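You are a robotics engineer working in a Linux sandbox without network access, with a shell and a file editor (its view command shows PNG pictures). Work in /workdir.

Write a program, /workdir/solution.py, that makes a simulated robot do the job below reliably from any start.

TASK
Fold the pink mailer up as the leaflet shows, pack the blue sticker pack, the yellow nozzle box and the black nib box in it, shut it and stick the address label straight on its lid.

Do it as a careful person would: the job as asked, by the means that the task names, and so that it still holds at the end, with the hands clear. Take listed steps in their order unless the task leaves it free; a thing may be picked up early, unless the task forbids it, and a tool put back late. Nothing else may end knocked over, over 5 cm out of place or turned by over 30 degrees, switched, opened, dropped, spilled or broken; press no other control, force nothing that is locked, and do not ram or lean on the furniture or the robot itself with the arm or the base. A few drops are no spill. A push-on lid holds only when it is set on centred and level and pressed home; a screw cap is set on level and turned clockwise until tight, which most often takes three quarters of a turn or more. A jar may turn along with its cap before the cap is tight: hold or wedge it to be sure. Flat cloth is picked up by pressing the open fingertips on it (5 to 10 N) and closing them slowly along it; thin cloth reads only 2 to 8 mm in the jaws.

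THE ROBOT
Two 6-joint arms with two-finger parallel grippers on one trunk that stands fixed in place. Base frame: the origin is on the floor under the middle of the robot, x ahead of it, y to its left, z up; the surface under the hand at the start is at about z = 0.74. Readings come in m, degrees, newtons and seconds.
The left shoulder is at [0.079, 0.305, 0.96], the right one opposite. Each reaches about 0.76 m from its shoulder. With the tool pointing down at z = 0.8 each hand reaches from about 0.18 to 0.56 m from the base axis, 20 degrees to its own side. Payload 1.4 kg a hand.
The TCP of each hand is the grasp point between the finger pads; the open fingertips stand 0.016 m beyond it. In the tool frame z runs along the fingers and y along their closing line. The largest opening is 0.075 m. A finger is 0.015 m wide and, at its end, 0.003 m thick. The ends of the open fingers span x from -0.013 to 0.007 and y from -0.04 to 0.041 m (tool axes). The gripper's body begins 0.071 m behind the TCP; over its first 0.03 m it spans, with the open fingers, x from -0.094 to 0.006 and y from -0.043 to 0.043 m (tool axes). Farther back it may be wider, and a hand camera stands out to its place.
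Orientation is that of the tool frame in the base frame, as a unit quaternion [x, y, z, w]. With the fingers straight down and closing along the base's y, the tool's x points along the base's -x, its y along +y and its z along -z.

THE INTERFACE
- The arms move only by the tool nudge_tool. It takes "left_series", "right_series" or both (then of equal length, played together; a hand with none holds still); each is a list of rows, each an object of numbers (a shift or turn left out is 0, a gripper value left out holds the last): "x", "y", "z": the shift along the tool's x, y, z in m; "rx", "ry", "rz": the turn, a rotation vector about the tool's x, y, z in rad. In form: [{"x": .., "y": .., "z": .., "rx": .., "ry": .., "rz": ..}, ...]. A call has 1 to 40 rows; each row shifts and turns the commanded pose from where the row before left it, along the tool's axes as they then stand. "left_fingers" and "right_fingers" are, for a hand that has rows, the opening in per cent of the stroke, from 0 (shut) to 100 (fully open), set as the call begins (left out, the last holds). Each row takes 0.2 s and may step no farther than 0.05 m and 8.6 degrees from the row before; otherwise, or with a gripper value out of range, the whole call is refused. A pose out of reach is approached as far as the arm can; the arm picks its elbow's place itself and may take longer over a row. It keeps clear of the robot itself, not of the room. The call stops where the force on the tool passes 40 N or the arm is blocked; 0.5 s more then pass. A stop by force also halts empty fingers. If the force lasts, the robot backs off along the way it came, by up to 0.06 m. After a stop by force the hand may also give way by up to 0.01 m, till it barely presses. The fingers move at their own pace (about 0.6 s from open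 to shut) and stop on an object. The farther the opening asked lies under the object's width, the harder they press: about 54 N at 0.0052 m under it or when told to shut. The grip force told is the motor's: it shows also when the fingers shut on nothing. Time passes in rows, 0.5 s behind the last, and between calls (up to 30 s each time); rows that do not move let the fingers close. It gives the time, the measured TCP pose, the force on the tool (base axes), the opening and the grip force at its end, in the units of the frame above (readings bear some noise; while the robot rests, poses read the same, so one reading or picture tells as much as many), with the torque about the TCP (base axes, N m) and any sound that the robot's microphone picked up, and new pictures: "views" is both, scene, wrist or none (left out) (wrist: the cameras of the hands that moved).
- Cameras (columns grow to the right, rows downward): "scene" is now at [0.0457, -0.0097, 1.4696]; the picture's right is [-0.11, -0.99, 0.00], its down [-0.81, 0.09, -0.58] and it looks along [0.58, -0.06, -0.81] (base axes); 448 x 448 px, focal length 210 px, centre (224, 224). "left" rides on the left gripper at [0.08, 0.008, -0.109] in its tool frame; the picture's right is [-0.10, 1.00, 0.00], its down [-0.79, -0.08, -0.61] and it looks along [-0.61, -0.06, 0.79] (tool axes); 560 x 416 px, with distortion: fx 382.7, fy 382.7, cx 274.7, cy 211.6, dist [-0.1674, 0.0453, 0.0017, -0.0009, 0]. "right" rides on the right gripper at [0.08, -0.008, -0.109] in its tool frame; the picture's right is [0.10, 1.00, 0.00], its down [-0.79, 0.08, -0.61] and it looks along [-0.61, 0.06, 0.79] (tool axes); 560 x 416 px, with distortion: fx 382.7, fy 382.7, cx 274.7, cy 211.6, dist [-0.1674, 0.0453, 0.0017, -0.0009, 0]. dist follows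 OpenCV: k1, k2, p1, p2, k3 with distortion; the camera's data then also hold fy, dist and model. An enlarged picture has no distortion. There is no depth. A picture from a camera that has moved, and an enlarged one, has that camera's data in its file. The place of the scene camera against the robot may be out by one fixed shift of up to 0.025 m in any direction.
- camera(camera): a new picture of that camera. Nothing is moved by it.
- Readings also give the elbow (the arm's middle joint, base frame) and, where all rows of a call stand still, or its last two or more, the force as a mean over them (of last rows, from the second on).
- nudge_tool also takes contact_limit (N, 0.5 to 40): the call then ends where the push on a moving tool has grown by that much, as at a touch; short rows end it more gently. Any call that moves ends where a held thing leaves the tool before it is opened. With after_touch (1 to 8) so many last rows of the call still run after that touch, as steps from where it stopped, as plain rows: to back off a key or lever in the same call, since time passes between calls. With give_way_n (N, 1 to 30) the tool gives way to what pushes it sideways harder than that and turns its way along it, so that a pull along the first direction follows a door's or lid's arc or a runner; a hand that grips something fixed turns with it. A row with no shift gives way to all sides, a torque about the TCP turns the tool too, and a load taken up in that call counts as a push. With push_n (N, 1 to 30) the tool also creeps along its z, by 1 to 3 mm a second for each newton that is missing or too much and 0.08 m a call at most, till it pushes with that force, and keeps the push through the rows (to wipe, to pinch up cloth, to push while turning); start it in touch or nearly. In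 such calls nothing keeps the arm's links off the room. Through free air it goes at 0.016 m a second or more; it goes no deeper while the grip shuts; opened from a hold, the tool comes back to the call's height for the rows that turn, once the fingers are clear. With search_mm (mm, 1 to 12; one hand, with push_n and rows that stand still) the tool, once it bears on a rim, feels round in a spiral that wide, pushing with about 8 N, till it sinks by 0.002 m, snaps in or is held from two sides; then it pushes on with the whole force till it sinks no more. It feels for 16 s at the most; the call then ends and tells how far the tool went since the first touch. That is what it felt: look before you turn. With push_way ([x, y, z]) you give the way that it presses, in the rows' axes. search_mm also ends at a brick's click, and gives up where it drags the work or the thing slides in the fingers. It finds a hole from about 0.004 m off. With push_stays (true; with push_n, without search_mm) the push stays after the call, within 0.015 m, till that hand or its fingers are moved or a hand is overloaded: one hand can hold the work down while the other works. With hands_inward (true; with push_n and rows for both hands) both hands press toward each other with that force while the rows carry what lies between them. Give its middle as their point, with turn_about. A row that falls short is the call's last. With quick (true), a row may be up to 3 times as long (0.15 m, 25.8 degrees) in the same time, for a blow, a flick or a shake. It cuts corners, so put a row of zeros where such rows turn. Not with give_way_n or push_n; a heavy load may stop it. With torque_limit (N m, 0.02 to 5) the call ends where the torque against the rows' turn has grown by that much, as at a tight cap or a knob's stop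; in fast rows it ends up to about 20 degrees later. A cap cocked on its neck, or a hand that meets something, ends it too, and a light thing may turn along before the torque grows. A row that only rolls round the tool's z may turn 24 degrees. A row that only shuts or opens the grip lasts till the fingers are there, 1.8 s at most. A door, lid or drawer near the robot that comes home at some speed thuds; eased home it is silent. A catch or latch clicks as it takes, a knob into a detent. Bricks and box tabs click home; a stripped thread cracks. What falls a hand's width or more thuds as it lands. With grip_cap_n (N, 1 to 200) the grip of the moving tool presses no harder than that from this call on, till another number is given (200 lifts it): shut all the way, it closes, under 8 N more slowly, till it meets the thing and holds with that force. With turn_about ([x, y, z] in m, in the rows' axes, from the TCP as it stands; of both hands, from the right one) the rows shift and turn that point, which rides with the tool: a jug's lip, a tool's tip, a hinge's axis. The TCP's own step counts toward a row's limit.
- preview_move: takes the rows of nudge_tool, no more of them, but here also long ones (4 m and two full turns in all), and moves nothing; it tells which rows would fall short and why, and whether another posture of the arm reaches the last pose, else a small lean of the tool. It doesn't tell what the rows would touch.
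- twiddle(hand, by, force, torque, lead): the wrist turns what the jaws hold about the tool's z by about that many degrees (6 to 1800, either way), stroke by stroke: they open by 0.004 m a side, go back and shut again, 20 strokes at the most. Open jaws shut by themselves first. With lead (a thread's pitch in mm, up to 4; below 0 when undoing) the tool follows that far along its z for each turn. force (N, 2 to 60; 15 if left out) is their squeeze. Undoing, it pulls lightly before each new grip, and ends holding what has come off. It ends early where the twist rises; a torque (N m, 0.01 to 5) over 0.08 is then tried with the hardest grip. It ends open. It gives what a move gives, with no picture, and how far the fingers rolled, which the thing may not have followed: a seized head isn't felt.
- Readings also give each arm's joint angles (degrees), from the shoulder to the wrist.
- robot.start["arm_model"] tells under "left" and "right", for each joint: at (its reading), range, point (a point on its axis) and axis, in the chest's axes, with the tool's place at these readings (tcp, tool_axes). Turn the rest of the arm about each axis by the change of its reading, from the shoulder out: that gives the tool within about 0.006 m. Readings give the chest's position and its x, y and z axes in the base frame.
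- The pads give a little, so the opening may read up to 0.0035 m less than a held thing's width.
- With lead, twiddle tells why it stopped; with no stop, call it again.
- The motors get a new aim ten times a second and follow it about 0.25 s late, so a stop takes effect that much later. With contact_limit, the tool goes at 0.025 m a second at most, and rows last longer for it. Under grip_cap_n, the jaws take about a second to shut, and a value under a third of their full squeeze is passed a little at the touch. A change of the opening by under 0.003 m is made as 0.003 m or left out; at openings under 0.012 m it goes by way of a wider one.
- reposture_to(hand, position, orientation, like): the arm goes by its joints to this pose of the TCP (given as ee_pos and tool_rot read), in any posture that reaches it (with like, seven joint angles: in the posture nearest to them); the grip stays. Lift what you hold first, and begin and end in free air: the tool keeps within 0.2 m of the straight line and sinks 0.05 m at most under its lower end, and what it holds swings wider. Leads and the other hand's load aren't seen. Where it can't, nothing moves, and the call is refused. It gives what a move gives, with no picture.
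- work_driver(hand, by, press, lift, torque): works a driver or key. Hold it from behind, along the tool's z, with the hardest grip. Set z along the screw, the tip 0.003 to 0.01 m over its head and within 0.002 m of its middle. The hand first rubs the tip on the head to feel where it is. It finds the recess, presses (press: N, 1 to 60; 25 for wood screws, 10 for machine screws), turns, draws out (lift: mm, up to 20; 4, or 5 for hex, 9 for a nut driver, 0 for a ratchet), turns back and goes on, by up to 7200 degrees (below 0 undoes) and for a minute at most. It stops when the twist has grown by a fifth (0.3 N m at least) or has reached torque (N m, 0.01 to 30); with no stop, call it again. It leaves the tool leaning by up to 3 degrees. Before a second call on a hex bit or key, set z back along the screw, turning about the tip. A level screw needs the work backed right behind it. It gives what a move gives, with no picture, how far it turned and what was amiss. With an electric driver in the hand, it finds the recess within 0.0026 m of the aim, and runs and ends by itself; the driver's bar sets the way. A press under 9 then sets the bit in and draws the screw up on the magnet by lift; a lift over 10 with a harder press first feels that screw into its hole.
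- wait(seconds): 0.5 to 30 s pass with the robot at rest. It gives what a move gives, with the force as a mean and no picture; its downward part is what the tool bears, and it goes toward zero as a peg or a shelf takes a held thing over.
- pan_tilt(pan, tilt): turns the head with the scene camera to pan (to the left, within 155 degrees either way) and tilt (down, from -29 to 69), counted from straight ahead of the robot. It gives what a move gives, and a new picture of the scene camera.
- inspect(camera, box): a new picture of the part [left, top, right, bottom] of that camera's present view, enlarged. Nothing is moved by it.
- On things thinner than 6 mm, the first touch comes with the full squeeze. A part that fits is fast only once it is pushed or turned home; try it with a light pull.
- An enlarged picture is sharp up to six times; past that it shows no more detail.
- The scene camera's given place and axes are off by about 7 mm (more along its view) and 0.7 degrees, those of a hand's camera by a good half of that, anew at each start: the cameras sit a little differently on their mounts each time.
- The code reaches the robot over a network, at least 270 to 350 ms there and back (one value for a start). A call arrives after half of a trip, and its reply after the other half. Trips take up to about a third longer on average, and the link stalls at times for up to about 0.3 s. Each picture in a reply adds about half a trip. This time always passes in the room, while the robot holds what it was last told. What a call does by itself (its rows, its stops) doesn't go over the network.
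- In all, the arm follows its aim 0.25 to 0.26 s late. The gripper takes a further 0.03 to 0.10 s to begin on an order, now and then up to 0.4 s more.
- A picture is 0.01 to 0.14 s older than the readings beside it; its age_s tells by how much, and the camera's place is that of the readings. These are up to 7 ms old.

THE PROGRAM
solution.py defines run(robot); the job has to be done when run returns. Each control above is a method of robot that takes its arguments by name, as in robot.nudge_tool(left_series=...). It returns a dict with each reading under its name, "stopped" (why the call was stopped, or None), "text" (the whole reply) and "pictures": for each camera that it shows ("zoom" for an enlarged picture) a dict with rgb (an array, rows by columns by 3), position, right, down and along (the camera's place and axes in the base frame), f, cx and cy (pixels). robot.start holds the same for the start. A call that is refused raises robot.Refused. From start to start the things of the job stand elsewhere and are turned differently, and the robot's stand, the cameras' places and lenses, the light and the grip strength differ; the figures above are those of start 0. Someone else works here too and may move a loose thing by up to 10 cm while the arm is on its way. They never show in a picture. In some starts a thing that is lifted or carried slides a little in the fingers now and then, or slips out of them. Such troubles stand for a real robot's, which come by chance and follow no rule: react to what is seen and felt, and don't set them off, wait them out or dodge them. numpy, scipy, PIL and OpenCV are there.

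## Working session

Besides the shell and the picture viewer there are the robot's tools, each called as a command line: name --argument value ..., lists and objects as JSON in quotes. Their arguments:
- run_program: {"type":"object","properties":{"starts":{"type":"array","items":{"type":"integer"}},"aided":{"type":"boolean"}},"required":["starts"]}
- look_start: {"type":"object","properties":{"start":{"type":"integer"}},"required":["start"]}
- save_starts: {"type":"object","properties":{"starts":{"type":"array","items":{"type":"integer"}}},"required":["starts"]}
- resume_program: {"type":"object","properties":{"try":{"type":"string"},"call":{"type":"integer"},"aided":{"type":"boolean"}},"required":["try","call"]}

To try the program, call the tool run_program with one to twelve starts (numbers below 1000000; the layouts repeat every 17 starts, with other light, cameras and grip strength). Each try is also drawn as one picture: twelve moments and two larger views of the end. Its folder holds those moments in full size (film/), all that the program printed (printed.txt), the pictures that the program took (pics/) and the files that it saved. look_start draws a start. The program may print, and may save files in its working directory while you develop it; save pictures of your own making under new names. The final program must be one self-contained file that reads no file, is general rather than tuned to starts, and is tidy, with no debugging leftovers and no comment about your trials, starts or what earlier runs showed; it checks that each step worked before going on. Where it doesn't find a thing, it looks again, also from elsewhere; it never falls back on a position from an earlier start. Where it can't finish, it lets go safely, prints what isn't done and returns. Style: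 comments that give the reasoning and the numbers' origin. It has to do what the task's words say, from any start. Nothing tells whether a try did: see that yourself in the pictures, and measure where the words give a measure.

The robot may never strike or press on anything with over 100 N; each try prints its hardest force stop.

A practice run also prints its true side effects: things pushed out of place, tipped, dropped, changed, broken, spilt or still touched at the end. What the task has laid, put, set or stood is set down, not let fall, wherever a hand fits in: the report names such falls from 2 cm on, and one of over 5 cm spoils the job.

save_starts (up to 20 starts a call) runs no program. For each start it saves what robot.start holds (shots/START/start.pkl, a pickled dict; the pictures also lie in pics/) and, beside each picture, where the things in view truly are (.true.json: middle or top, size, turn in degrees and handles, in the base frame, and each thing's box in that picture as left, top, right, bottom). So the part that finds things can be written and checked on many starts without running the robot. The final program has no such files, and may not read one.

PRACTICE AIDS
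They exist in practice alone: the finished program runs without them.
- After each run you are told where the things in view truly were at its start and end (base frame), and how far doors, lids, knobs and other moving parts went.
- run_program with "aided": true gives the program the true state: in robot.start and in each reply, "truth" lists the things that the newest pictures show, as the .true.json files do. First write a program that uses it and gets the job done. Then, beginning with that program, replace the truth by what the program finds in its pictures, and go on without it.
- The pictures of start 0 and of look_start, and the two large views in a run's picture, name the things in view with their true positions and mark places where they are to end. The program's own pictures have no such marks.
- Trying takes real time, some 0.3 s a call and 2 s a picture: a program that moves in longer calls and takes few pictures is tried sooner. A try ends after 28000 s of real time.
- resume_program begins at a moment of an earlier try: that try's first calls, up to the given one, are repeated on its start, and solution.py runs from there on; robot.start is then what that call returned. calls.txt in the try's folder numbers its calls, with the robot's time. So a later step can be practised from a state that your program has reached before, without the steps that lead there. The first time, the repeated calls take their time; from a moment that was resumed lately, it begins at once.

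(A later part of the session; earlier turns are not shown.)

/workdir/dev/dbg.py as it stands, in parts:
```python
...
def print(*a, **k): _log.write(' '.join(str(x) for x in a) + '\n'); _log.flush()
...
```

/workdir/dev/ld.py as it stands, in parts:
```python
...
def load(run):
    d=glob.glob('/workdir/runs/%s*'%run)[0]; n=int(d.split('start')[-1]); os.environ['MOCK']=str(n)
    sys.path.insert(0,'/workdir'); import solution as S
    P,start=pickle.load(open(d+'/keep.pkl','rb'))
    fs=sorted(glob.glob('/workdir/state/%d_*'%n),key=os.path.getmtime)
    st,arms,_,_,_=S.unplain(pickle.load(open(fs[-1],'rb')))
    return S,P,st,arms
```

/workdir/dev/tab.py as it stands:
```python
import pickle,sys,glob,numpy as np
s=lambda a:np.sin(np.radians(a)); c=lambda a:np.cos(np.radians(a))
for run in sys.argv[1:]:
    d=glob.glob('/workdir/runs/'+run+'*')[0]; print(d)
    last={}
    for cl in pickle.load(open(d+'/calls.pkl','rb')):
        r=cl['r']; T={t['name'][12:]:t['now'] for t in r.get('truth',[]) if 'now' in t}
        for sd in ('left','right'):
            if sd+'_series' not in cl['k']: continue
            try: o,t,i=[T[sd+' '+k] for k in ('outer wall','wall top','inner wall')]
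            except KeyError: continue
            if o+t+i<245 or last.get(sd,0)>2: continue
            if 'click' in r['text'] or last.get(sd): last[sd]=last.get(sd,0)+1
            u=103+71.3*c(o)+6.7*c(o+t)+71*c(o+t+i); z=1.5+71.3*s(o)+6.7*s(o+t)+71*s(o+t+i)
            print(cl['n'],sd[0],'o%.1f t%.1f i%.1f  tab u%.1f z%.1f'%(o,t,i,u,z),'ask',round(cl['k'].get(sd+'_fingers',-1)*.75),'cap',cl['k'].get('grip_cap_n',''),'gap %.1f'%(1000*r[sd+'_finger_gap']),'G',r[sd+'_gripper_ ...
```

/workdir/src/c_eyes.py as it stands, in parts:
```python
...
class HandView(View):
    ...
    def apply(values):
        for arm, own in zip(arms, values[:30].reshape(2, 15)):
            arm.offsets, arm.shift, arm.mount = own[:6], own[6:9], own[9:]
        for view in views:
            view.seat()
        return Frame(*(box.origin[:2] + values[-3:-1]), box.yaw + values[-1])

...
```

run_program --starts '[60,35]' --aided true

```text
start 60: the program ran to its end; ended at 749 s after 314 calls; force stops 1, the hardest at 120 N; side effects: none; picture: runs/063_start60/film.png
truly, at the start (base frame, m): pink mailer middle [0.432, -0.023, 0.741], turned -64.0 degrees; blue sticker pack middle [0.521, -0.464, 0.756], turned -101.0 degrees; pink mailer inside top [0.435, -0.022, 0.743], turned -64.0 degrees; yellow nozzle box middle [0.605, -0.48, 0.756], turned -101.0 degrees; black nib box middle [0.438, -0.447, 0.756], turned -101.0 degrees; address label middle [0.372, 0.33, 0.815], turned -106.0 degrees; label feeder middle [0.409, 0.319, 0.777], turned -106.0 degrees; pink mailer left inner wall middle [0.339, 0.172, 0.741], turned to 0.0 degrees (shut 90.0, open 0.0); pink mailer left wall top middle [0.355, 0.137, 0.741], turned to 0.0 degrees (shut 90.0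, open 0.0); pink mailer left outer wall middle [0.372, 0.102, 0.741], turned to 0.0 degrees (shut 90.0, open 0.0); pink mailer left back ear middle [0.465, 0.135, 0.741], turned to 0.0 degrees (shut 90.0, open 0.0); order goods board middle [0.521, -0.464, 0.744], turned -101.0 degrees; pink mailer left front ear middle [0.288, 0.05, 0.741], turned to -0.0 degrees (shut 90.0, open 0.0); pink mailer left lid wing middle [0.559, 0.169, 0.741], turned to 0.0 degrees (shut 90.0, open 0.0)
truly, at the end (base frame, m): address label middle [0.398, -0.032, 0.812], turned -96.0 degrees; label feeder middle [0.409, 0.319, 0.777], turned -106.0 degrees; order goods board middle [0.522, -0.464, 0.744], turned -101.0 degrees
truly, parts that move: pink mailer left inner wall turns from 90 (shut) to 0 (open) degrees: 0 at the start, 0 to 110.1 on the way, 89.8 at the end; pink mailer left wall top turns from 90 (shut) to 0 (open) degrees: 0 at the start, 0 to 90.3 on the way, 89.6 at the end; pink mailer left outer wall turns from 90 (shut) to 0 (open) degrees: 0 at the start, 0 to 90.4 on the way, 89.6 at the end; pink mailer left back ear turns from 90 (shut) to 0 (open) degrees: 0 at the start, 0 to 172 on the way, 89.6 at the end; pink mailer left front ear turns from 90 (shut) to 0 (open) degrees: -0 at the start, -9 to 172 on the way, 89.6 at the end; pink mailer left lid wing turns from 90 (shut) to 0 (open) degrees: 0 at the start, 0 to 172 on the way, 93.3 at the end; pink mailer right front ear turns from 90 (shut) to 0 (open) degrees: -0 at the start, -9 to 172 on the way, 89.6 at the end; pink mailer right outer wall turns from 90 (shut) to 0 (open) degrees: 0 at the start, 0 to 90.4 on the way, 89.6 at the end

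start 35: the program ran to its end; ended at 639 s after 274 calls; force stops 0; side effects: none; picture: runs/063_start35/film.png
truly, at the start (base frame, m): pink mailer middle [0.328, 0.081, 0.741], turned -114.0 degrees; blue sticker pack middle [0.301, -0.329, 0.756], turned -112.0 degrees; pink mailer inside top [0.331, 0.08, 0.743], turned -114.0 degrees; yellow nozzle box middle [0.38, -0.361, 0.756], turned -112.0 degrees; black nib box middle [0.222, -0.297, 0.756], turned -112.0 degrees; address label middle [0.408, 0.443, 0.815], turned -78.0 degrees; order goods board middle [0.301, -0.329, 0.744], turned -112.0 degrees; pink mailer right inner wall middle [0.24, -0.116, 0.741], turned to 0.0 degrees (shut 90.0, open 0.0); pink mailer right back ear middle [0.365, -0.076, 0.741], turned to 0.0 degrees (shut 90.0, open 0.0); pink mailer right wall top middle [0.255, -0.081, 0.741], turned to 0.0 degrees (shut 90.0, open 0.0); pink mailer right lid wing middle [0.46, -0.108, 0.741], turned to 0.0 degrees (shut 90.0, open 0.0); pink mailer front wall middle [0.237, 0.122, 0.741], turned to 0.0 degrees (shut 90.0, open 0.0); pink mailer right outer wall middle [0.271, -0.046, 0.741], turned to 0.0 degrees (shut 90.0, open 0.0); pink mailer right front ear middle [0.185, 0.004, 0.741], turned to -0.0 degrees (shut 90.0, open 0.0); pink mailer left front ear middle [0.29, 0.239, 0.741], turned to -0.0 degrees (shut 90.0, open 0.0); pink mailer left outer wall middle [0.384, 0.208, 0.741], turned to 0.0 degrees (shut 90.0, open 0.0)
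truly, at the end (base frame, m): pink mailer middle [0.415, 0.001, 0.741], turned -90.0 degrees; blue sticker pack middle [0.421, 0.056, 0.751], turned 180.0 degrees; pink mailer inside top [0.419, 0.001, 0.743], turned -90.0 degrees; yellow nozzle box middle [0.422, -0.003, 0.751], turned -179.0 degrees; black nib box middle [0.222, -0.297, 0.756], turned -112.0 degrees; address label middle [0.408, 0.443, 0.815], turned -78.0 degrees; label feeder middle [0.445, 0.451, 0.777], turned -78.0 degrees; order goods board middle [0.301, -0.329, 0.744], turned -112.0 degrees
truly, parts that move: pink mailer right inner wall turns from 90 (shut) to 0 (open) degrees: 0 at the start, -0.1 to 109.8 on the way, 89.7 at the end; pink mailer right back ear turns from 90 (shut) to 0 (open) degrees: 0 at the start, 0 to 172 on the way, 89.6 at the end; pink mailer right wall top turns from 90 (shut) to 0 (open) degrees: 0 at the start, 0 to 98.4 on the way, 89.7 at the end; pink mailer right lid wing turns from 90 (shut) to 0 (open) degrees: 0 at the start, 0 to 0.1 on the way, 0 at the end; pink mailer front wall turns from 90 (shut) to 0 (open) degrees: 0 at the start, 0 to 137.4 on the way, 89.2 at the end; pink mailer right outer wall turns from 90 (shut) to 0 (open) degrees: 0 at the start, 0 to 90.9 on the way, 89.6 at the end; pink mailer right front ear turns from 90 (shut) to 0 (open) degrees: -0 at the start, -5.2 to 172 on the way, 89.6 at the end; pink mailer left front ear turns from 90 (shut) to 0 (open) degrees: -0 at the start, -5.2 to 172 on the way, 89.6 at the end
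```

```bash
cd /workdir && for r in runs/063* runs/064*; do echo "#### $r"; grep -E '^==|FAILED|!!|seen|Error|station' $r/log.txt | cut -c1-130; done
```

```text
#### runs/063_start35
== find the things: call 20 t=27
station (array([ 180., -552.]), array([964., 712.])) [366.   2.   0.] 0
    seen [373.  -1.] y-0.9 moved [3. 7.] share 0.89
    seen [370.   0.] y-0.3 moved [2. 4.] share 0.89
== lay the blank out: call 35 t=71
    seen [366.  -0.] y-0.2 moved [ 0. -4.] share 0.89 front:9
    seen [367.  -1.] y0.6 moved [1. 1.] share 0.84 front:79
== fold the front wall: call 56 t=137
    seen [371.  -3.] y0.3 moved [2. 4.] share 0.84 front earL:93
== fold the left front ear: call 65 t=163
    seen [376.  -2.] y0.7 moved [-1.  5.] share 0.86 front earR:92
== fold the right front ear: call 74 t=189
    seen [376.  -1.] y0.6 moved [-1.  0.] share 0.83 back earL:93
== fold the left back ear: call 91 t=232
    seen [376.  -0.] y0.9 moved [-0.  1.] share 0.83 back earR:96
== fold the right back ear: call 108 t=275
    seen [376.  -0.] y0.9 moved [-0. -0.] share 0.74 outerL:34 innerL:24 !innerL:24/12 !topL:9/23
== raise the left side: call 125 t=321
    seen [376.   5.] y0.8 moved [-5. -1.] share 0.74 outerR:44 innerR:20 !innerR:20/7 !topL:12/23 !topR:4/17
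== raise the right side: call 142 t=367
  !! 168 heard: click, click
  !! 184 heard: click, click
    seen [418.   3.] y1.7 moved [-3.  8.] share 0.70
== lock the side walls: call 190 t=466
    seen [418.   3.] y1.6 moved [-0.  1.] share 0.67
    seen [418.   4.] y1.5 moved [-1. -0.] share 0.64
  !! 219 right short: row 3 (row 3: the arm would meet the robot's body; short by 0.01 m and 0.0 degrees)
    seen [418.   4.] y1.7 moved [-0.  0.] share 0.65
  !! 229 right short: row 3 (row 3: the arm would meet the robot's body; short by 0.011 m and 0.0 degrees)
    seen [418.   4.] y1.7 moved [ 0. -0.] share 0.65
  !! 239 right short: row 3 (row 3: the arm would meet the robot's body; short by 0.011 m and 0.0 degrees)
    seen [418.   4.] y1.6 moved [-0.  0.] share 0.65
  !! 249 right short: row 3 (row 3: the arm would meet the robot's body; short by 0.011 m and 0.0 degrees)
    seen [418.   4.] y1.7 moved [-0. -0.] share 0.64
  !! 259 right short: row 3 (row 3: the arm would meet the robot's body; short by 0.012 m and 0.0 degrees)
    seen [418.   5.] y1.7 moved [-0.  0.] share 0.64
  !! 269 right short: row 3 (row 3: the arm would meet the robot's body; short by 0.011 m and 0.0 degrees)
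    seen [418.   4.] y1.7 moved [0. 0.] share 0.65
FAILED the black nib box is not packed
#### runs/063_start60
== find the things: call 20 t=25
station (array([ 196., -636.]), array([996., 616.])) [366. -58.   0.] 0
    seen [366. -63.] y1.5 moved [ 5. -0.] share 0.89
== lay the blank out: call 28 t=54
    seen [364. -63.] y1.7 moved [ 0. -2.] share 0.89 front:12
    seen [364. -63.] y1.8 moved [0. 0.] share 0.85 front:82
== fold the front wall: call 49 t=120
    seen [368. -65.] y1.6 moved [1. 4.] share 0.84 front earL:94
== fold the left front ear: call 58 t=146
    seen [369. -64.] y1.8 moved [-1.  2.] share 0.85 front earR:94
== fold the right front ear: call 67 t=171
    seen [370. -63.] y1.7 moved [-1.  1.] share 0.85 back earL:97
== fold the left back ear: call 84 t=214
    seen [370. -63.] y1.8 moved [0. 0.] share 0.86 back earR:94
== fold the right back ear: call 101 t=257
    seen [370. -65.] y1.8 moved [1. 0.] share 0.78 outerL:38 innerL:20
== raise the left side: call 118 t=303
    seen [370. -65.] y1.9 moved [-0.  0.] share 0.75 outerR:39 innerR:25
== raise the right side: call 135 t=349
  !! 165 heard: click, click
  !! 177 stopped in row 3 (right hand): the held thing left the tool; the commanded pose is now the measured one
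  !! 180 heard: click, click
    seen [418.  -4.] y1.0 moved [4. 8.] share 0.61
== lock the side walls: call 187 t=455
    seen [419.  -4.] y0.9 moved [-0.  1.] share 0.62
    seen [419.  -4.] y0.8 moved [0. 0.] share 0.64
    seen [419.  -3.] y0.8 moved [-0.  0.] share 0.63
    seen [419.  -3.] y0.8 moved [-0.  0.] share 0.62
    seen [419.  -3.] y0.8 moved [0. 0.] share 0.63
== pack the goods: call 237 t=564
    seen [420.  -1.] y0.7 moved [-2.  1.] share 0.66 wingR:95
== fold the right wing: call 250 t=592
    seen [421.  -3.] y0.4 moved [2. 1.] share 0.73 wingL:92
== fold the left wing: call 263 t=620
    seen [420.  -4.] y0.4 moved [ 2. -0.] share 0.75 tuck:45
== fold the tuck: call 273 t=650
    seen [407. -10.] y-1.6 moved [  5. -11.] share 0.70 lid:92 tuck:94
== shut the lid: call 286 t=689
  !! 295 stopped in row 2 (left hand): the force on the tool passed its limit at 120 N 
    seen [394. -12.] y-5.5 moved [  2. -12.] share 0.66 lid:90
== stick the label on: call 314 t=749
#### runs/064*grep: runs/064*/log.txt: No such file or directory
```

```bash
cd /workdir && sed -n '/== fold the tuck/,$p' runs/063_start60/log.txt | cut -c1-170; cat > dev/cl.py <<'E'
import pickle,sys,glob,numpy as np
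np.set_printoptions(precision=1,suppress=True,linewidth=200)
d=glob.glob('/workdir/runs/'+sys.argv[1]+'*')[0]; a,b=int(sys.argv[2]),int(sys.argv[3])
for c in pickle.load(open(d+'/calls.pkl','rb')):
    if a<=c['n']<=b and c['name']=='nudge_tool':
        r=c['r']; k=c['k']
        for sd in ('left','right'):
            if sd+'_series' in k:
                print(c['n'],'t%.1f'%r['t'],sd[0],len(k[sd+'_series']),'rows ask',round(k.get(sd+'_fingers',-1.3)*.75),k.get('grip_cap_n',''),'pos',1000*np.array(r[sd+'_ee_pos'])-[0,0,740],'F',np.array(r[sd+'_force']),'gap %.1f'%(1000*r[sd+'_finger_gap']),'G',r[sd+'_gripper_force'],'q',np.array(r[sd+'_joint angles'])[[0,1,3,4,5,6]].round(),(r['stopped'] or '')[:60])
E
python3 dev/cl.py 063_start60 287 300; python3 dev/cl.py 061 308 318; python3 dev/cl.py 063_start35 215 224; grep -E 'blac' runs/063_start35/log.txt | head -8
```

```text
== fold the tuck: call 273 t=650
[274]over r(-0,37,248.3)F(-0,1,1)g62 
[275]lowered r(-0,-85,132.7)F(0,-0,3)g62 lid=51 tuck=65
[276]ready r(1,-87,131.8)F(2,-2,3)g62 l(1,70,52.2)F(1,9,-2)g0 bW=91 lid=49 tuck=72 |3,-8 y-1 t0
[277]((-59,112,18,5),([-1.,-6.7,-2.3])) r(2,-55,114.3)F(2,-6,2)g62 l(1,65,51.9)F(2,11,-2)g0 lid=48 tuck=110 |2,-5 y-1 t0
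[278]((-51,103,13,5),([-0.2,-1.,-1.])) r(1,-53,104.0)F(1,-3,3)g62 l(1,65,51.6)F(1,7,-1)g0 lid=51 tuck=115 |2,-5 y-1 t0
[279]((-51,99,13,5),([0.4,-1.4,-1.6])) r(0,-53,100.6)F(3,-2,4)g62 l(1,65,51.6)F(0,6,0)g0 tuck=117 |2,-5 y-1 t0
[280]((-51,84,16,5),([2.,-4.3,-1.6])) r(-1,-50,85.6)F(1,-2,4)g62 l(1,65,51.6)F(1,6,0)g0 lid=60 tuck=124 |2,-5 y-1 t0
[281]takenover r(-2,8,104.1)F(0,-0,5)g75 l(1,70,52.6)F(-1,-4,0)g0 tuck=110 |2,-6 y-2 t0
[282]home r(3,-5,74.6)F(0,-1,12)g75 l(1,70,52.5)F(-1,-2,0)g0 lid=91 tuck=89 |5,-11 y-2 t0
[284]released r(-0,-1,197.0)F(0,-2,-2)g75  |5,-11 y-2 t0
[286]look 
    seen [407. -10.] y-1.6 moved [  5. -11.] share 0.70 lid:92 tuck:94
== shut the lid: call 286 t=689
    [288] addr [355. 336.] -15 s0.51 err [-2.   1.7] -0.9
    [289] addr [352. 336.] -15 s0.52 err [-2.7  4.6] -0.9
  !! 295 stopped in row 2 (left hand): the force on the tool passed its limit at 120 N 
[297]peeled l(-349,-79,177.8)F(-1,2,-1)g0 
    address label [-344.9  -63.8  159. ] -16.4 56
    [298] addr [372. 353.] -23 s0.05 
[301]laid l(19,-22,103.9)F(0,1,1)g0 
    address label [19.3  2.7 96. ] -3.4 27
[306]open l(19,-20,99.0)F(3,4,0)g42 
    address label [ 17.1 -23.4  92. ] -3.4 35
[311]stuck l(15,-38,180.7)F(-2,-1,-2)g30 
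    address label [ 15.  -22.4  72. ] -4.4 2
[314]look 
    seen [394. -12.] y-5.5 moved [  2. -12.] share 0.66 lid:90
    [314] addr [370. -24.] -6 s0.43 err [-0.9 14. ] -0.4
== stick the label on: call 314 t=749
289 t697.4 l 18 rows ask 40  pos [334.2 346.5 173.3] F [-1.   0.4  1.5] gap 40.0 G 0.0 q [ -12.  -31.  154.   21.   72. -109.] 
290 t699.0 l 3 rows ask -1  pos [314.3 350.5 139.9] F [ 2.4 -0.5  1.9] gap 40.0 G 0.1 q [ -15.  -32.  163.   14.   70. -112.] 
291 t702.3 l 12 rows ask -1  pos [340.4 342.2  99.2] F [-2.1  0.   0.9] gap 40.0 G 0.1 q [ -11.  -13.  165.   -9.   72. -108.] 
292 t704.1 l 5 rows ask -1  pos [343.4 340.6 111.8] F [ 0.1  0.6 -1.9] gap 40.0 G 0.3 q [ -10.  -16.  163.   -3.   73. -107.] 
293 t705.5 l 3 rows ask 27 200 pos [338.4 342.  108.4] F [ 0.1  0.3 -0.2] gap 27.0 G 0.0 q [ -10.  -17.  164.   -4.   73. -107.] 
294 t707.0 l 3 rows ask 13 200 pos [332.1 344.5 104.9] F [ 1.8 -0.1 -0.5] gap 13.0 G 0.1 q [ -12.  -18.  165.   -3.   72. -108.] 
295 t708.0 l 3 rows ask 0 200 pos [341.5 343.7 107.4] F [ 3.9  0.4 -2.6] gap 0.0 G 53.0 q [  -9.  -15.  163.   -3.   75. -109.] stopped in row 2 (left hand): the force on the tool passed i
296 t710.5 l 8 rows ask -1  pos [335.4 344.3 150.2] F [-2.1 -1.8 -1.8] gap 0.3 G 52.9 q [ -13.  -29.  160.   10.   69. -108.] 
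297 t712.9 l 8 rows ask -1  pos [342.8 343.5 206.1] F [ 1.6  1.3 -1.2] gap 0.3 G 52.9 q [ -13.  -33.  149.   26.   69. -107.] 
299 t716.6 l 11 rows ask -1  pos [401.5 -40.9 201.6] F [-0.2  0.3  1.9] gap 0.3 G 53.3 q [ 56.  29.  85.  36. 115. -37.] 
300 t719.0 l 8 rows ask -1  pos [402.6 -43.  168.9] F [-1.4  0.1  1.7] gap 0.3 G 53.2 q [ 56.  32.  89.  30. 115. -37.] 
308 t759.5 l 2 rows ask -1  pos [348.7 272.  116. ] F [-0.6 -0.1  2.5] gap 40.0 G 0.1 q [ 21.  -6. 148.   9. 104. -61.] 
309 t762.7 l 12 rows ask -1  pos [372.7 277.2  77. ] F [-2.6  0.5  0.7] gap 40.0 G 0.0 q [ 18.   7. 148.  -4. 103. -64.] 
310 t764.6 l 5 rows ask -1  pos [377.1 277.3  90.8] F [ 0.2 -1.  -2.2] gap 40.0 G 0.1 q [ 18.   5. 146.   0. 103. -64.] 
311 t766.0 l 3 rows ask 27 200 pos [372.4 275.6  87.4] F [ 1.6 -0.6 -0.2] gap 27.0 G 0.0 q [ 18.   5. 147.  -0. 103. -63.] 
312 t767.5 l 3 rows ask 13 200 pos [366.3 274.8  82.9] F [ 2.2 -0.5 -0.7] gap 13.0 G 0.0 q [ 19.   5. 148.  -2. 103. -63.] 
313 t768.6 l 3 rows ask 0 200 pos [374.6 276.   91.1] F [-2.6 -0.2  0.9] gap 0.3 G 58.2 q [ 19.   4. 149.  -4. 105. -63.] stopped in row 2 (left hand): the force on the tool passed i
314 t770.8 l 7 rows ask -1  pos [374.9 275.3 123.8] F [-0.3 -0.6 -1.3] gap 0.3 G 57.7 q [ 18.  -2. 143.  10. 103. -63.] 
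315 t773.3 l 8 rows ask -1  pos [384.9 276.2 179. ] F [-1.1 -1.  -3. ] gap 0.3 G 57.9 q [ 18.  -7. 133.  25. 103. -64.] 
317 t776.7 l 9 rows ask -1  pos [401.  -28.6 170.8] F [-2.6  3.6 -0.5] gap 0.3 G 58.0 q [ 56.  38.  76.  47. 116. -35.] 
318 t779.1 l 8 rows ask -1  pos [401.2 -29.4 138.2] F [-0.6 -0.3  1.3] gap 0.3 G 58.0 q [ 56.  40.  80.  41. 116. -35.] 
217 t526.1 r 10 rows ask 64  pos [ 245.7 -318.1  104.2] F [ 0.6 -0.3  0.9] gap 63.6 G 0.1 q [-15. -10. 146.  44.  65. -82.] 
218 t527.9 r 5 rows ask -1  pos [ 239.9 -318.8   89.8] F [ 0.   0.7 -0.1] gap 63.6 G 0.1 q [-16.  -9. 149.  40.  65. -82.] 
219 t529.5 r 8 rows ask -1  pos [ 223.8 -322.4   72.1] F [0.1 0.1 2.4] gap 63.6 G 0.0 q [-19.  -9. 154.  36.  65. -85.] 
220 t534.1 r 5 rows ask 0 25 pos [ 223.5 -321.8   72.1] F [0.2 0.3 0.6] gap 0.0 G 0.0 q [-19.  -9. 154.  36.  65. -85.] 
221 t536.0 r 3 rows ask 64  pos [ 223.4 -321.9   72.1] F [-1.1  0.5 -0.6] gap 63.6 G 0.0 q [-19.  -9. 154.  36.  65. -85.] 
222 t537.4 r 3 rows ask -1  pos [ 245.4 -322.3  131.8] F [-1.7  0.9 -1.1] gap 63.6 G 0.1 q [-17. -14. 141.  52.  65. -83.] 
223 t540.6 r 12 rows ask -1  pos [ 235.9 -516.6  240.8] F [-0.4  0.9  0.9] gap 63.6 G 0.0 q [-46.  -1. 105.  66.  88. -43.] 
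    [18] blac [ 228. -298.] 70 s0.71 err [ 0.5 -0.4] -1.1
    [214] blac [408.  69.] 2 s0.27 err [ 362.6 -189.2] 67.4
    [216] blac [ 228. -298.] 70 s0.72 err [ 0.5 -0.4] -1.1
    [218] blac [ 220. -306.] 69 s0.30 err [ 6.1 10.3] -0.1
    [224] blac [434.  59.] -16 s0.28 err [401.2 -96.6] 85.2
    [226] blac [ 228. -298.] 70 s0.73 err [ 0.5 -0.4] -1.1
    [228] blac [ 220. -306.] 69 s0.31 err [ 6.1 10.3] -0.1
    [234] blac [432.  59.] -16 s0.27 err [400.6 -94.6] 85.2
```

```bash
cd /workdir && python3 dev/tab.py 063_start60 063_start35 | cut -c1-100; grep -n "body\|plate\|trunk" dev/mock.py | head -20
```

```text
/workdir/runs/063_start60
156 l o89.2 t73.7 i90.5  tab u77.3 z6.7 ask 26 cap 20 gap 24.2 G 1.8 Fz 4.2  
157 l o90.4 t70.0 i110.0  tab u96.7 z4.0 ask 0 cap 200 gap 9.0 G 53.1 Fz 7.4  
158 l o89.6 t67.6 i105.8  tab u88.7 z4.9 ask 15 cap  gap 15.2 G 1.1 Fz -0.2  
159 l o90.0 t69.9 i110.1  tab u96.7 z4.1 ask 9 cap  gap 8.5 G 52.8 Fz 5.3  
160 l o90.0 t70.2 i109.8  tab u96.7 z4.1 ask -1 cap  gap 8.5 G 53.2 Fz 28.7  
161 l o90.3 t69.5 i108.2  tab u93.9 z4.2 ask 14 cap  gap 14.6 G 0.4 Fz 27.6  
162 l o90.4 t68.7 i109.9  tab u95.0 z4.2 ask 8 cap  gap 9.9 G 20.2 Fz 27.0  
163 l o89.8 t69.8 i108.8  tab u95.0 z4.2 ask 14 cap  gap 13.9 G 0.0 Fz 27.3  
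164 l o90.3 t71.3 i108.8  tab u96.8 z3.9 ask 6 cap  gap 8.8 G 28.9 Fz 26.7  
165 l o89.6 t83.9 i95.5  tab u95.6 z2.6 ask 14 cap  gap 13.8 G 0.0 Fz 26.5 CLICK 
166 l o90.1 t90.2 i90.2  tab u96.8 z1.8 ask 5 cap 20 gap 9.1 G 19.0 Fz 18.6  
174 r o90.4 t25.7 i133.9  tab u75.3 z12.1 ask 26 cap 20 gap 25.4 G 3.6 Fz 6.6  
175 r o90.4 t56.9 i122.5  tab u96.6 z5.4 ask 0 cap 200 gap 9.2 G 53.1 Fz 8.3  
176 r o90.3 t48.9 i123.0  tab u87.9 z6.8 ask 15 cap  gap 15.3 G 1.0 Fz 0.0  
177 r o90.4 t56.7 i122.8  tab u96.8 z5.4 ask 9 cap  gap 8.5 G 36.8 Fz 2.7  STOP
178 l o89.6 t90.3 i90.1  tab u96.8 z1.8 ask -1 cap  gap 9.0 G 18.5 Fz 21.6  
179 r o90.4 t57.8 i120.6  tab u95.3 z5.3 ask 9 cap  gap 9.7 G 4.7 Fz 1.9  
180 r o89.7 t81.4 i98.9  tab u96.8 z2.8 ask -1 cap  gap 9.4 G 3.7 Fz 27.3 CLICK 
181 r o89.6 t83.8 i96.2  tab u96.3 z2.6 ask 14 cap  gap 14.3 G 0.0 Fz 28.2  
182 r o90.3 t90.4 i90.0  tab u96.8 z1.7 ask 5 cap 20 gap 8.8 G 33.0 Fz 18.5  
/workdir/runs/063_start35
163 l o89.0 t63.1 i96.1  tab u72.0 z10.0 ask 26 cap 20 gap 25.4 G 2.4 Fz 4.7  
164 l o90.4 t64.1 i115.7  tab u96.7 z4.7 ask 0 cap 200 gap 9.0 G 59.8 Fz 9.3  
165 l o89.8 t58.7 i113.1  tab u87.2 z6.1 ask 15 cap  gap 15.2 G 0.2 Fz 0.3  
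166 l o90.3 t61.6 i118.1  tab u96.7 z5.0 ask 9 cap  gap 8.6 G 20.0 Fz 3.5  
167 l o90.4 t71.0 i109.1  tab u96.8 z3.9 ask -1 cap  gap 10.5 G 8.1 Fz 17.4  
168 l o90.2 t79.8 i99.6  tab u95.7 z3.0 ask 14 cap  gap 13.7 G 0.0 Fz 18.1 CLICK 
169 l o90.0 t82.2 i98.2  tab u96.9 z2.7 ask 5 cap 20 gap 8.6 G 37.5 Fz 7.1  
177 r o89.5 t98.4 i60.9  tab u71.3 z5.7 ask 26 cap 20 gap 25.7 G 2.3 Fz 5.0  
178 r o90.4 t72.6 i107.5  tab u96.7 z3.8 ask 0 cap 200 gap 9.4 G 59.9 Fz 7.5  
179 r o89.9 t69.3 i109.3  tab u95.0 z4.2 ask 15 cap  gap 15.2 G 0.0 Fz -1.5  
180 r o89.9 t69.3 i109.5  tab u95.3 z4.2 ask 9 cap  gap 9.7 G 8.5 Fz 9.3  
181 r o90.2 t69.1 i109.8  tab u95.4 z4.2 ask -1 cap  gap 9.7 G 9.1 Fz 27.9  
182 r o89.9 t69.8 i109.0  tab u95.2 z4.1 ask 14 cap  gap 14.0 G 0.1 Fz 26.8  
183 r o90.0 t74.9 i105.3  tab u96.8 z3.5 ask 8 cap  gap 9.0 G 29.3 Fz 26.9  
184 r o89.6 t89.7 i89.8  tab u95.7 z1.9 ask 14 cap  gap 13.7 G 0.0 Fz 27.5 CLICK 
185 r o90.3 t90.3 i90.1  tab u96.8 z1.7 ask 5 cap 20 gap 9.0 G 19.9 Fz 19.7  
186 l o89.7 t82.1 i98.3  tab u96.9 z2.8 ask -1 cap  gap 8.6 G 37.9 Fz 0.3  
186 r o90.0 t90.3 i90.1  tab u96.8 z1.8 ask -1 cap  gap 9.0 G 19.7 Fz 2.4  
36:                near('card',big,sl,h); near('plates',{x:v for x,v in P[d].items() if x in('f+b','f-b')},sl,h)
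37:                near('trunk',{x:v for x,v in P[d].items() if x!='upper'},dict(enumerate(TRUNK)),h)
47:        lim={'joint':5,'-miss':-.5,'arms':42,'card':10,'plates':1,'trunk':25,'table':8}
48:        if os.environ.get('Q'): lim={'joint':-5,'-miss':-3,'arms':33,'card':-1 if tag!='look' else 5,'plates':-1 if tag!='look' else 1,'trunk':20,'table':8}
```

```bash
cd /workdir && head -12 runs/063_start60/log.txt | cut -c1-200; python3 - <<'E'
import pickle,numpy as np
from scipy.spatial.transform import Rotation as R
np.set_printoptions(precision=1,suppress=True,linewidth=200)
C=pickle.load(open('runs/063_start60/calls.pkl','rb'))
P,start=pickle.load(open('runs/063_start60/keep.pkl','rb'))
p=1000*np.array(start['left_ee_pos']); q=R.from_quat(start['left_tool_rot'])
for c in C:
    r=c['r']
    if c['name']!='nudge_tool': continue
    for row in c['k'].get('left_series',[]):
        p=p+q.apply([row['x'],row['y'],row['z']])*1000; q=q*R.from_rotvec([row['rx'],row['ry'],row['rz']])
    m=1000*np.array(r['left_ee_pos']); mq=R.from_quat(r['left_tool_rot'])
    if c['n']>=175 and 'left_series' in c['k'] and (c['n']>283 or c['n']%6==0): print(c['n'],'read-cmd',m-p,np.degrees((mq*q.inv()).as_rotvec()),'cmd',p-[0,0,740],np.array(r['left_force']))
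    if r['stopped']: p,q=m,mq; print(c['n'],'stop')
E
```

```text
cal [1.6 0.4 1.9 1.9 2.2 1.5 2.2 0.7 2.4 2.3 1.2 0.8] 
  [ 0.2 -0.3  0.4  4.4  3.2 -3.9] [-0.1 -3.8 -2. ] [-0.4  2.7 -0.1] 
  [ 0.4  0.1  0.2  3.2  0.1 -0.9] [ 0.7  4.4 -1.7] [-0.5 -0.4  2. ]
gauge [-14.3   7.6   0. ] 0.1 scene [-27.  -17.1   7.8] [ 0.6 -0.8  0. ]
    [14] blue [ 510. -452.] 79 s0.98 err [-1.8 -4.7] 0.1
    [16] yell [ 594. -468.] 79 s0.96 err [-1.9 -4.1] 0.1
    [18] blac [ 427. -436.] 79 s0.93 err [-2.  -3.9] 0.1
    [20] addr [355. 336.] -15 s0.52 err [-2.   1.7] -0.9
== find the things: call 20 t=25
station (array([ 196., -636.]), array([996., 616.])) [366. -58.   0.] 0
longer 1.1 -1.3
[28]look 
177 stop
186 read-cmd [ 3.   1.8 -1. ] [-0.2  0.5 -0.1] cmd [258.4 532.5 249.9] [-1.6 -1.3 -1.8]
240 read-cmd [ 0.1 -1.4 -2.5] [-0.   0.2 -0.4] cmd [491.5  68.2 209.6] [ 0.7 -0.2  1.2]
252 read-cmd [ 1.  -0.2 -3.1] [ 0.1  0.4 -0.1] cmd [535.7 135.9 170.3] [ 6.   1.5 -0.7]
258 read-cmd [-1.2  1.1 -4.8] [ 0.2  0.9 -0. ] cmd [490.4  64.8 172.6] [ 0.4  0.8 -1.1]
264 read-cmd [ 2.3  1.7 -0.6] [0.1 0.2 0.1] cmd [495.6 128.1 248.8] [-5.7 -1.3 -1.4]
270 read-cmd [ 1.3 -0.9 -0.7] [-0.1  0.3 -0.3] cmd [459.2  50.9 240.6] [ 0. -1. -2.]
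276 read-cmd [ 1.2 -1.  -2.8] [-0.  -0.1  0. ] cmd [504.    0.7  74.7] [ 8.9 -1.3 -1.8]
285 read-cmd [ 0.6  0.5 -0.1] [-0.6  0.6 -0.1] cmd [258.4 532.5 249.9] [2.6 2.9 0.4]
289 read-cmd [-0.1  1.6 -1.2] [-0.2  0.7  0.1] cmd [334.3 344.9 174.5] [-1.   0.4  1.5]
290 read-cmd [-0.8  0.2  0.2] [ 0.1  0.7 -0.1] cmd [315.1 350.3 139.7] [ 2.4 -0.5  1.9]
291 read-cmd [ 0.1 -0.1 -1.7] [-0.2  0.3 -0.3] cmd [340.3 342.3 100.9] [-2.1  0.   0.9]
292 read-cmd [-0.7 -0.5 -3.2] [-0.   0.6 -0. ] cmd [344.1 341.1 115. ] [ 0.1  0.6 -1.9]
293 read-cmd [-0.4 -0.7 -2.8] [0.  0.7 0.1] cmd [338.8 342.7 111.2] [ 0.1  0.3 -0.2]
294 read-cmd [-1.5  0.1 -2.6] [-0.   1.2  0.2] cmd [333.6 344.4 107.5] [ 1.8 -0.1 -0.5]
295 read-cmd [13.1 -2.4  3.7] [ 2.8  1.7 -1. ] cmd [328.4 346.1 103.7] [ 3.9  0.4 -2.6]
295 stop
296 read-cmd [-4.2  1.9  2.4] [-2.2 -2.2  0.2] cmd [339.6 342.4 147.8] [-2.1 -1.8 -1.8]
297 read-cmd [-6.2  4.2  3.2] [-2.2 -2.3  0.2] cmd [349.  339.3 202.9] [ 1.6  1.3 -1.2]
299 read-cmd [-4.8  4.  21.7] [-2.3 -2.  -0.3] cmd [406.3 -44.9 179.9] [-0.2  0.3  1.9]
300 read-cmd [-3.8  1.9 22.1] [-2.4 -2.   0.1] cmd [406.4 -44.9 146.8] [-1.4  0.1  1.7]
301 read-cmd [-0.6  0.1 20.4] [-2.3 -2.2  0.1] cmd [377.3 -44.5  97. ] [ 0.5 -0.5  1.2]
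303 read-cmd [-0.7 -0.4 20.9] [-2.5 -2.5  0.2] cmd [389.2 -45.1  98.7] [-4.1  6.1 -1.3]
304 read-cmd [ 0.8 -0.4 19.8] [-2.7 -2.3  0.2] cmd [382.  -45.   95.2] [ 4.  -3.8 -0.3]
305 read-cmd [ 0.  -0.5 19.3] [-2.6 -2.4  0. ] cmd [374.8 -45.   94.7] [-2.8  5.4 -1. ]
306 read-cmd [-0.4 -0.1 19. ] [-2.2 -2.2  0.2] cmd [367.6 -44.9  94.2] [ 3.9 -3.5  0. ]
308 read-cmd [-2.4 -0.1 22.7] [-2.4 -2.  -0. ] cmd [453.9 -46.9 106.2] [ 8.1 -6.7 -0.7]
309 read-cmd [-0.8  0.  18.4] [-2.5 -2.2  0.3] cmd [376.3 -44.9  96.7] [ 3.9 -4.8 -0.2]
310 read-cmd [-1.  -0.  17.8] [-2.1 -1.9  0.2] cmd [377.2 -46.3 104.4] [-0.3  0.4 -1.4]
311 read-cmd [-3.8  3.5 17.7] [-2.1 -1.8  0.2] cmd [377.1 -46.2 184.5] [-1.3  2.1 -2.1]
313 read-cmd [-11.1   3.1 -10.1] [-2.4 -2.2  0.5] cmd [258.4 532.5 249.9] [ 1.   1.4 -0.9]
```

View /workdir/runs/063_start60/film.png

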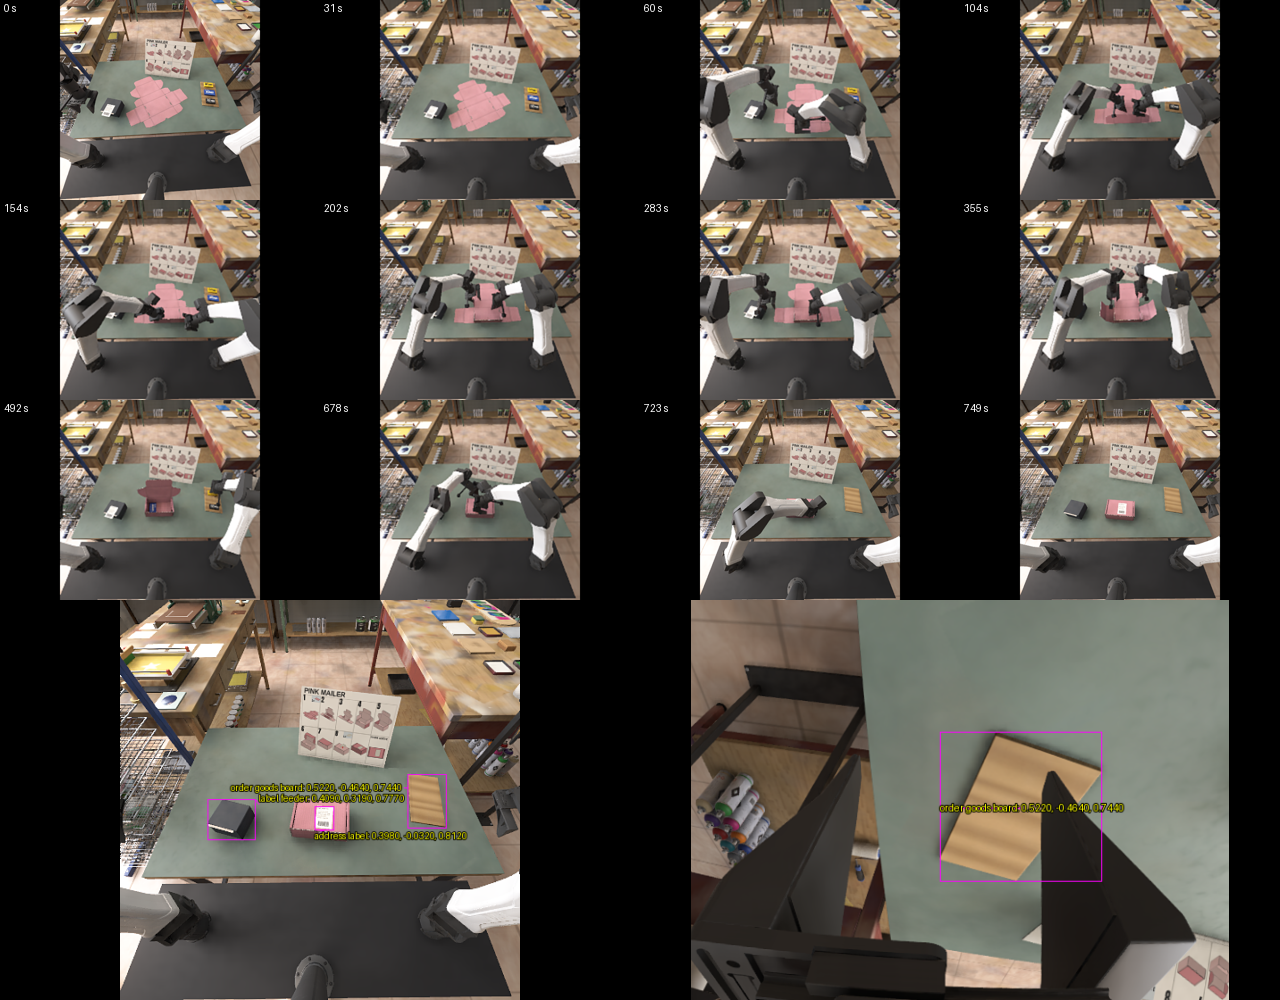

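```bash
cd /workdir; python3 - <<'E'
import pickle,glob
C=pickle.load(open('runs/063_start60/calls.pkl','rb'))
for c in C:
    if c['n'] in (294,295):
        print(c['r']['text'][:900]); print(c['k']['left_series'][0])
    if c['n']==289: print([t for t in c['r']['truth'] if 'label' in t['name']])
for d in sorted(glob.glob('runs/0[2-6]*')):
    try: C=pickle.load(open(d+'/calls.pkl','rb'))
    except Exception: continue
    for c in C:
        r=c['r']
        if c['name']=='nudge_tool' and 'left_series' in c['k'] and c['k'].get('left_fingers',9)<1 and r['left_ee_pos'][1]>0.23 and 0.8<r['left_ee_pos'][2]<0.86 : print(d,c['n'],r['left_ee_pos'],r['left_finger_gap'],r['left_gripper_force'],c['k'].get('grip_cap_n'),len(c['k']['left_series']),(r['stopped'] or '')[:90])
E
grep -l -i "passed its limit" runs/*/log.txt runs/*/printed.txt 2>/dev/null | tr '\n' ' '
```

```text
[{'name': 'address label', 'centre': [0.372, 0.33, 0.815], 'size': [0.06, 0.09, 0.0], 'yaw': -106.0, 'tilt': 0, 'foot_top_z': [0.814, 0.816]}, {'name': 'label feeder', 'centre': [0.409, 0.319, 0.777], 'size': [0.12, 0.118, 0.075], 'yaw': -106.0, 'tilt': 0, 'foot_top_z': [0.74, 0.815]}]
t: 707.0
left_ee_pos: [0.3321, 0.3445, 0.8449]
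left_tool_rot: [0.734, 0.591, 0.187, 0.278]
left_force: [1.8, -0.1, -0.5]
left_mean force: [2.72, -0.33, -0.65]
left_wrist_torque: [0.01, 0.06, 0.01]
left_finger_gap: 0.013
left_gripper_force: 0.1
left_joint angles: [-11.5, -17.5, 0.0, 165.3, -3.4, 72.3, -108.1]
left_elbow: [0.0021, 0.288, 1.212]
right_ee_pos: [0.2485, -0.5406, 0.9876]
right_tool_rot: [0.008, 0.991, -0.094, 0.097]
right_force: [-0.2, -0.6, -0.2]
right_mean force: [-0.37, 0.49, -0.19]
right_wrist_torque: [-0.06, -0.03, 0.0]
right_finger_gap: 0.0749
right_gripper_force: 0.2
right_joint angles: [-46.3, -0.5, 0.0, 103.5, 61.6, 89.4, -45.3]
right_elbow: [0.0719, -0.3129, 1.224]
left joints allow a turn about the tool's z of: [0.0, -240.0]
chest position: [0.0001, -0.0001, 0.9598]
chest axes: [[1.0, 0.0, 0.0], [0.0, 1.0, 0.0], [0.0, 0.0, 1.0]]
head pan, tilt: [0.1, 57.0]
{'x': 0.0005761320030964647, 'y': -0.006612120719944608, 'z': -0.0006704145794670655, 'rx': -0.00020323784691497664, 'ry': 0.0011082438556632597, 'rz': 0.0006693448594334856}
t: 708.0
left_ee_pos: [0.3415, 0.3437, 0.8474]
left_tool_rot: [0.748, 0.579, 0.196, 0.259]
left_force: [3.9, 0.4, -2.6]
left_wrist_torque: [-0.03, 0.24, 0.07]
left_finger_gap: 0.0
left_gripper_force: 53.0
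left_joint angles: [-9.2, -15.4, 0.0, 163.2, -3.1, 75.3, -109.0]
left_elbow: [0.0109, 0.2919, 1.2149]
right_ee_pos: [0.2485, -0.5405, 0.9876]
right_tool_rot: [0.008, 0.991, -0.093, 0.097]
right_force: [0.1, 1.6, 0.1]
right_wrist_torque: [0.03, 0.13, -0.03]
right_finger_gap: 0.0749
right_gripper_force: 0.0
right_joint angles: [-46.3, -0.5, 0.0, 103.5, 61.6, 89.4, -45.3]
right_elbow: [0.0719, -0.3129, 1.224]
left joints allow a turn about the tool's z of: [0.0, -240.0]
chest position: [0.0004, 0.0002, 0.9598]
chest axes: [[1.0, 0.0, -0.0006], [0.0, 1.0, -0.0001], [0.0006, 0.0001, 1.0]]
head pan, tilt: [0.1, 56.9]
stops so far: 1, the hardest at 120 N
stopped in row 2 (left hand): the forc
{'x': 0.000591285642078534, 'y': -0.006615456481611382, 'z': -0.0006745544370846873, 'rx': -0.00019841379739603975, 'ry': 0.0011845038858571732, 'rz': 0.0007072015784423554}
runs/028_start14 119 [0.511, 0.2779, 0.8216] 0.0 9.8 None 5 
runs/031_start14 90 [0.3693, 0.2611, 0.8146] 0.0218 0.0 None 4 
runs/035_start0 91 [0.3794, 0.2702, 0.8508] 0.0 25.8 None 4 
runs/035_start11 91 [0.3773, 0.315, 0.8498] 0.0001 0.1 None 4 
runs/035_start14 91 [0.3771, 0.2633, 0.8495] 0.0 29.0 None 4 
runs/036_start0 113 [0.387, 0.2626, 0.8495] 0.0 41.8 None 4 
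runs/036_start17 27 [0.4029, 0.3459, 0.8317] 0.0003 53.8 200 3 
runs/036_start31 27 [0.4498, 0.4224, 0.8319] 0.0003 54.5 200 3 
runs/048_start9 258 [0.3377, 0.3465, 0.8494] 0.0003 52.9 200 3 
runs/061_start7 313 [0.3746, 0.276, 0.8311] 0.0003 58.2 200 3 stopped in row 2 (left hand): the force on the tool passed its limit at 40 N (the readings
runs/063_start35 118 [0.3779, 0.2603, 0.8558] 0.0 9.8 None 4 
runs/063_start60 295 [0.3415, 0.3437, 0.8474] 0.0 53.0 200 3 stopped in row 2 (left hand): the force on the tool passed its limit at 120 N (the reading
runs/005_start5/log.txt runs/014_start22/log.txt runs/015_start48/log.txt runs/016_start62/log.txt runs/018_start58/log.txt runs/018_start7/log.txt runs/022_start126/log.txt runs/022_start92/log.txt runs/024_start143/log.txt runs/027_start14/log.txt runs/027_start9/log.txt runs/029_start0/log.txt runs/029_start14/log.txt runs/030_start22/log.txt runs/035_start0/log.txt runs/035_start11/log.txt runs/035_start14/log.txt runs/035_start9/log.txt runs/036_start0/log.txt runs/037_start9/log.txt runs/039_start9/log.txt runs/040_start9/log.txt runs/045_start9/log.txt runs/052_start9/log.txt runs/056_start7/log.txt runs/057_start7/log.txt runs/061_start7/log.txt runs/063_start60/log.txt 
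```

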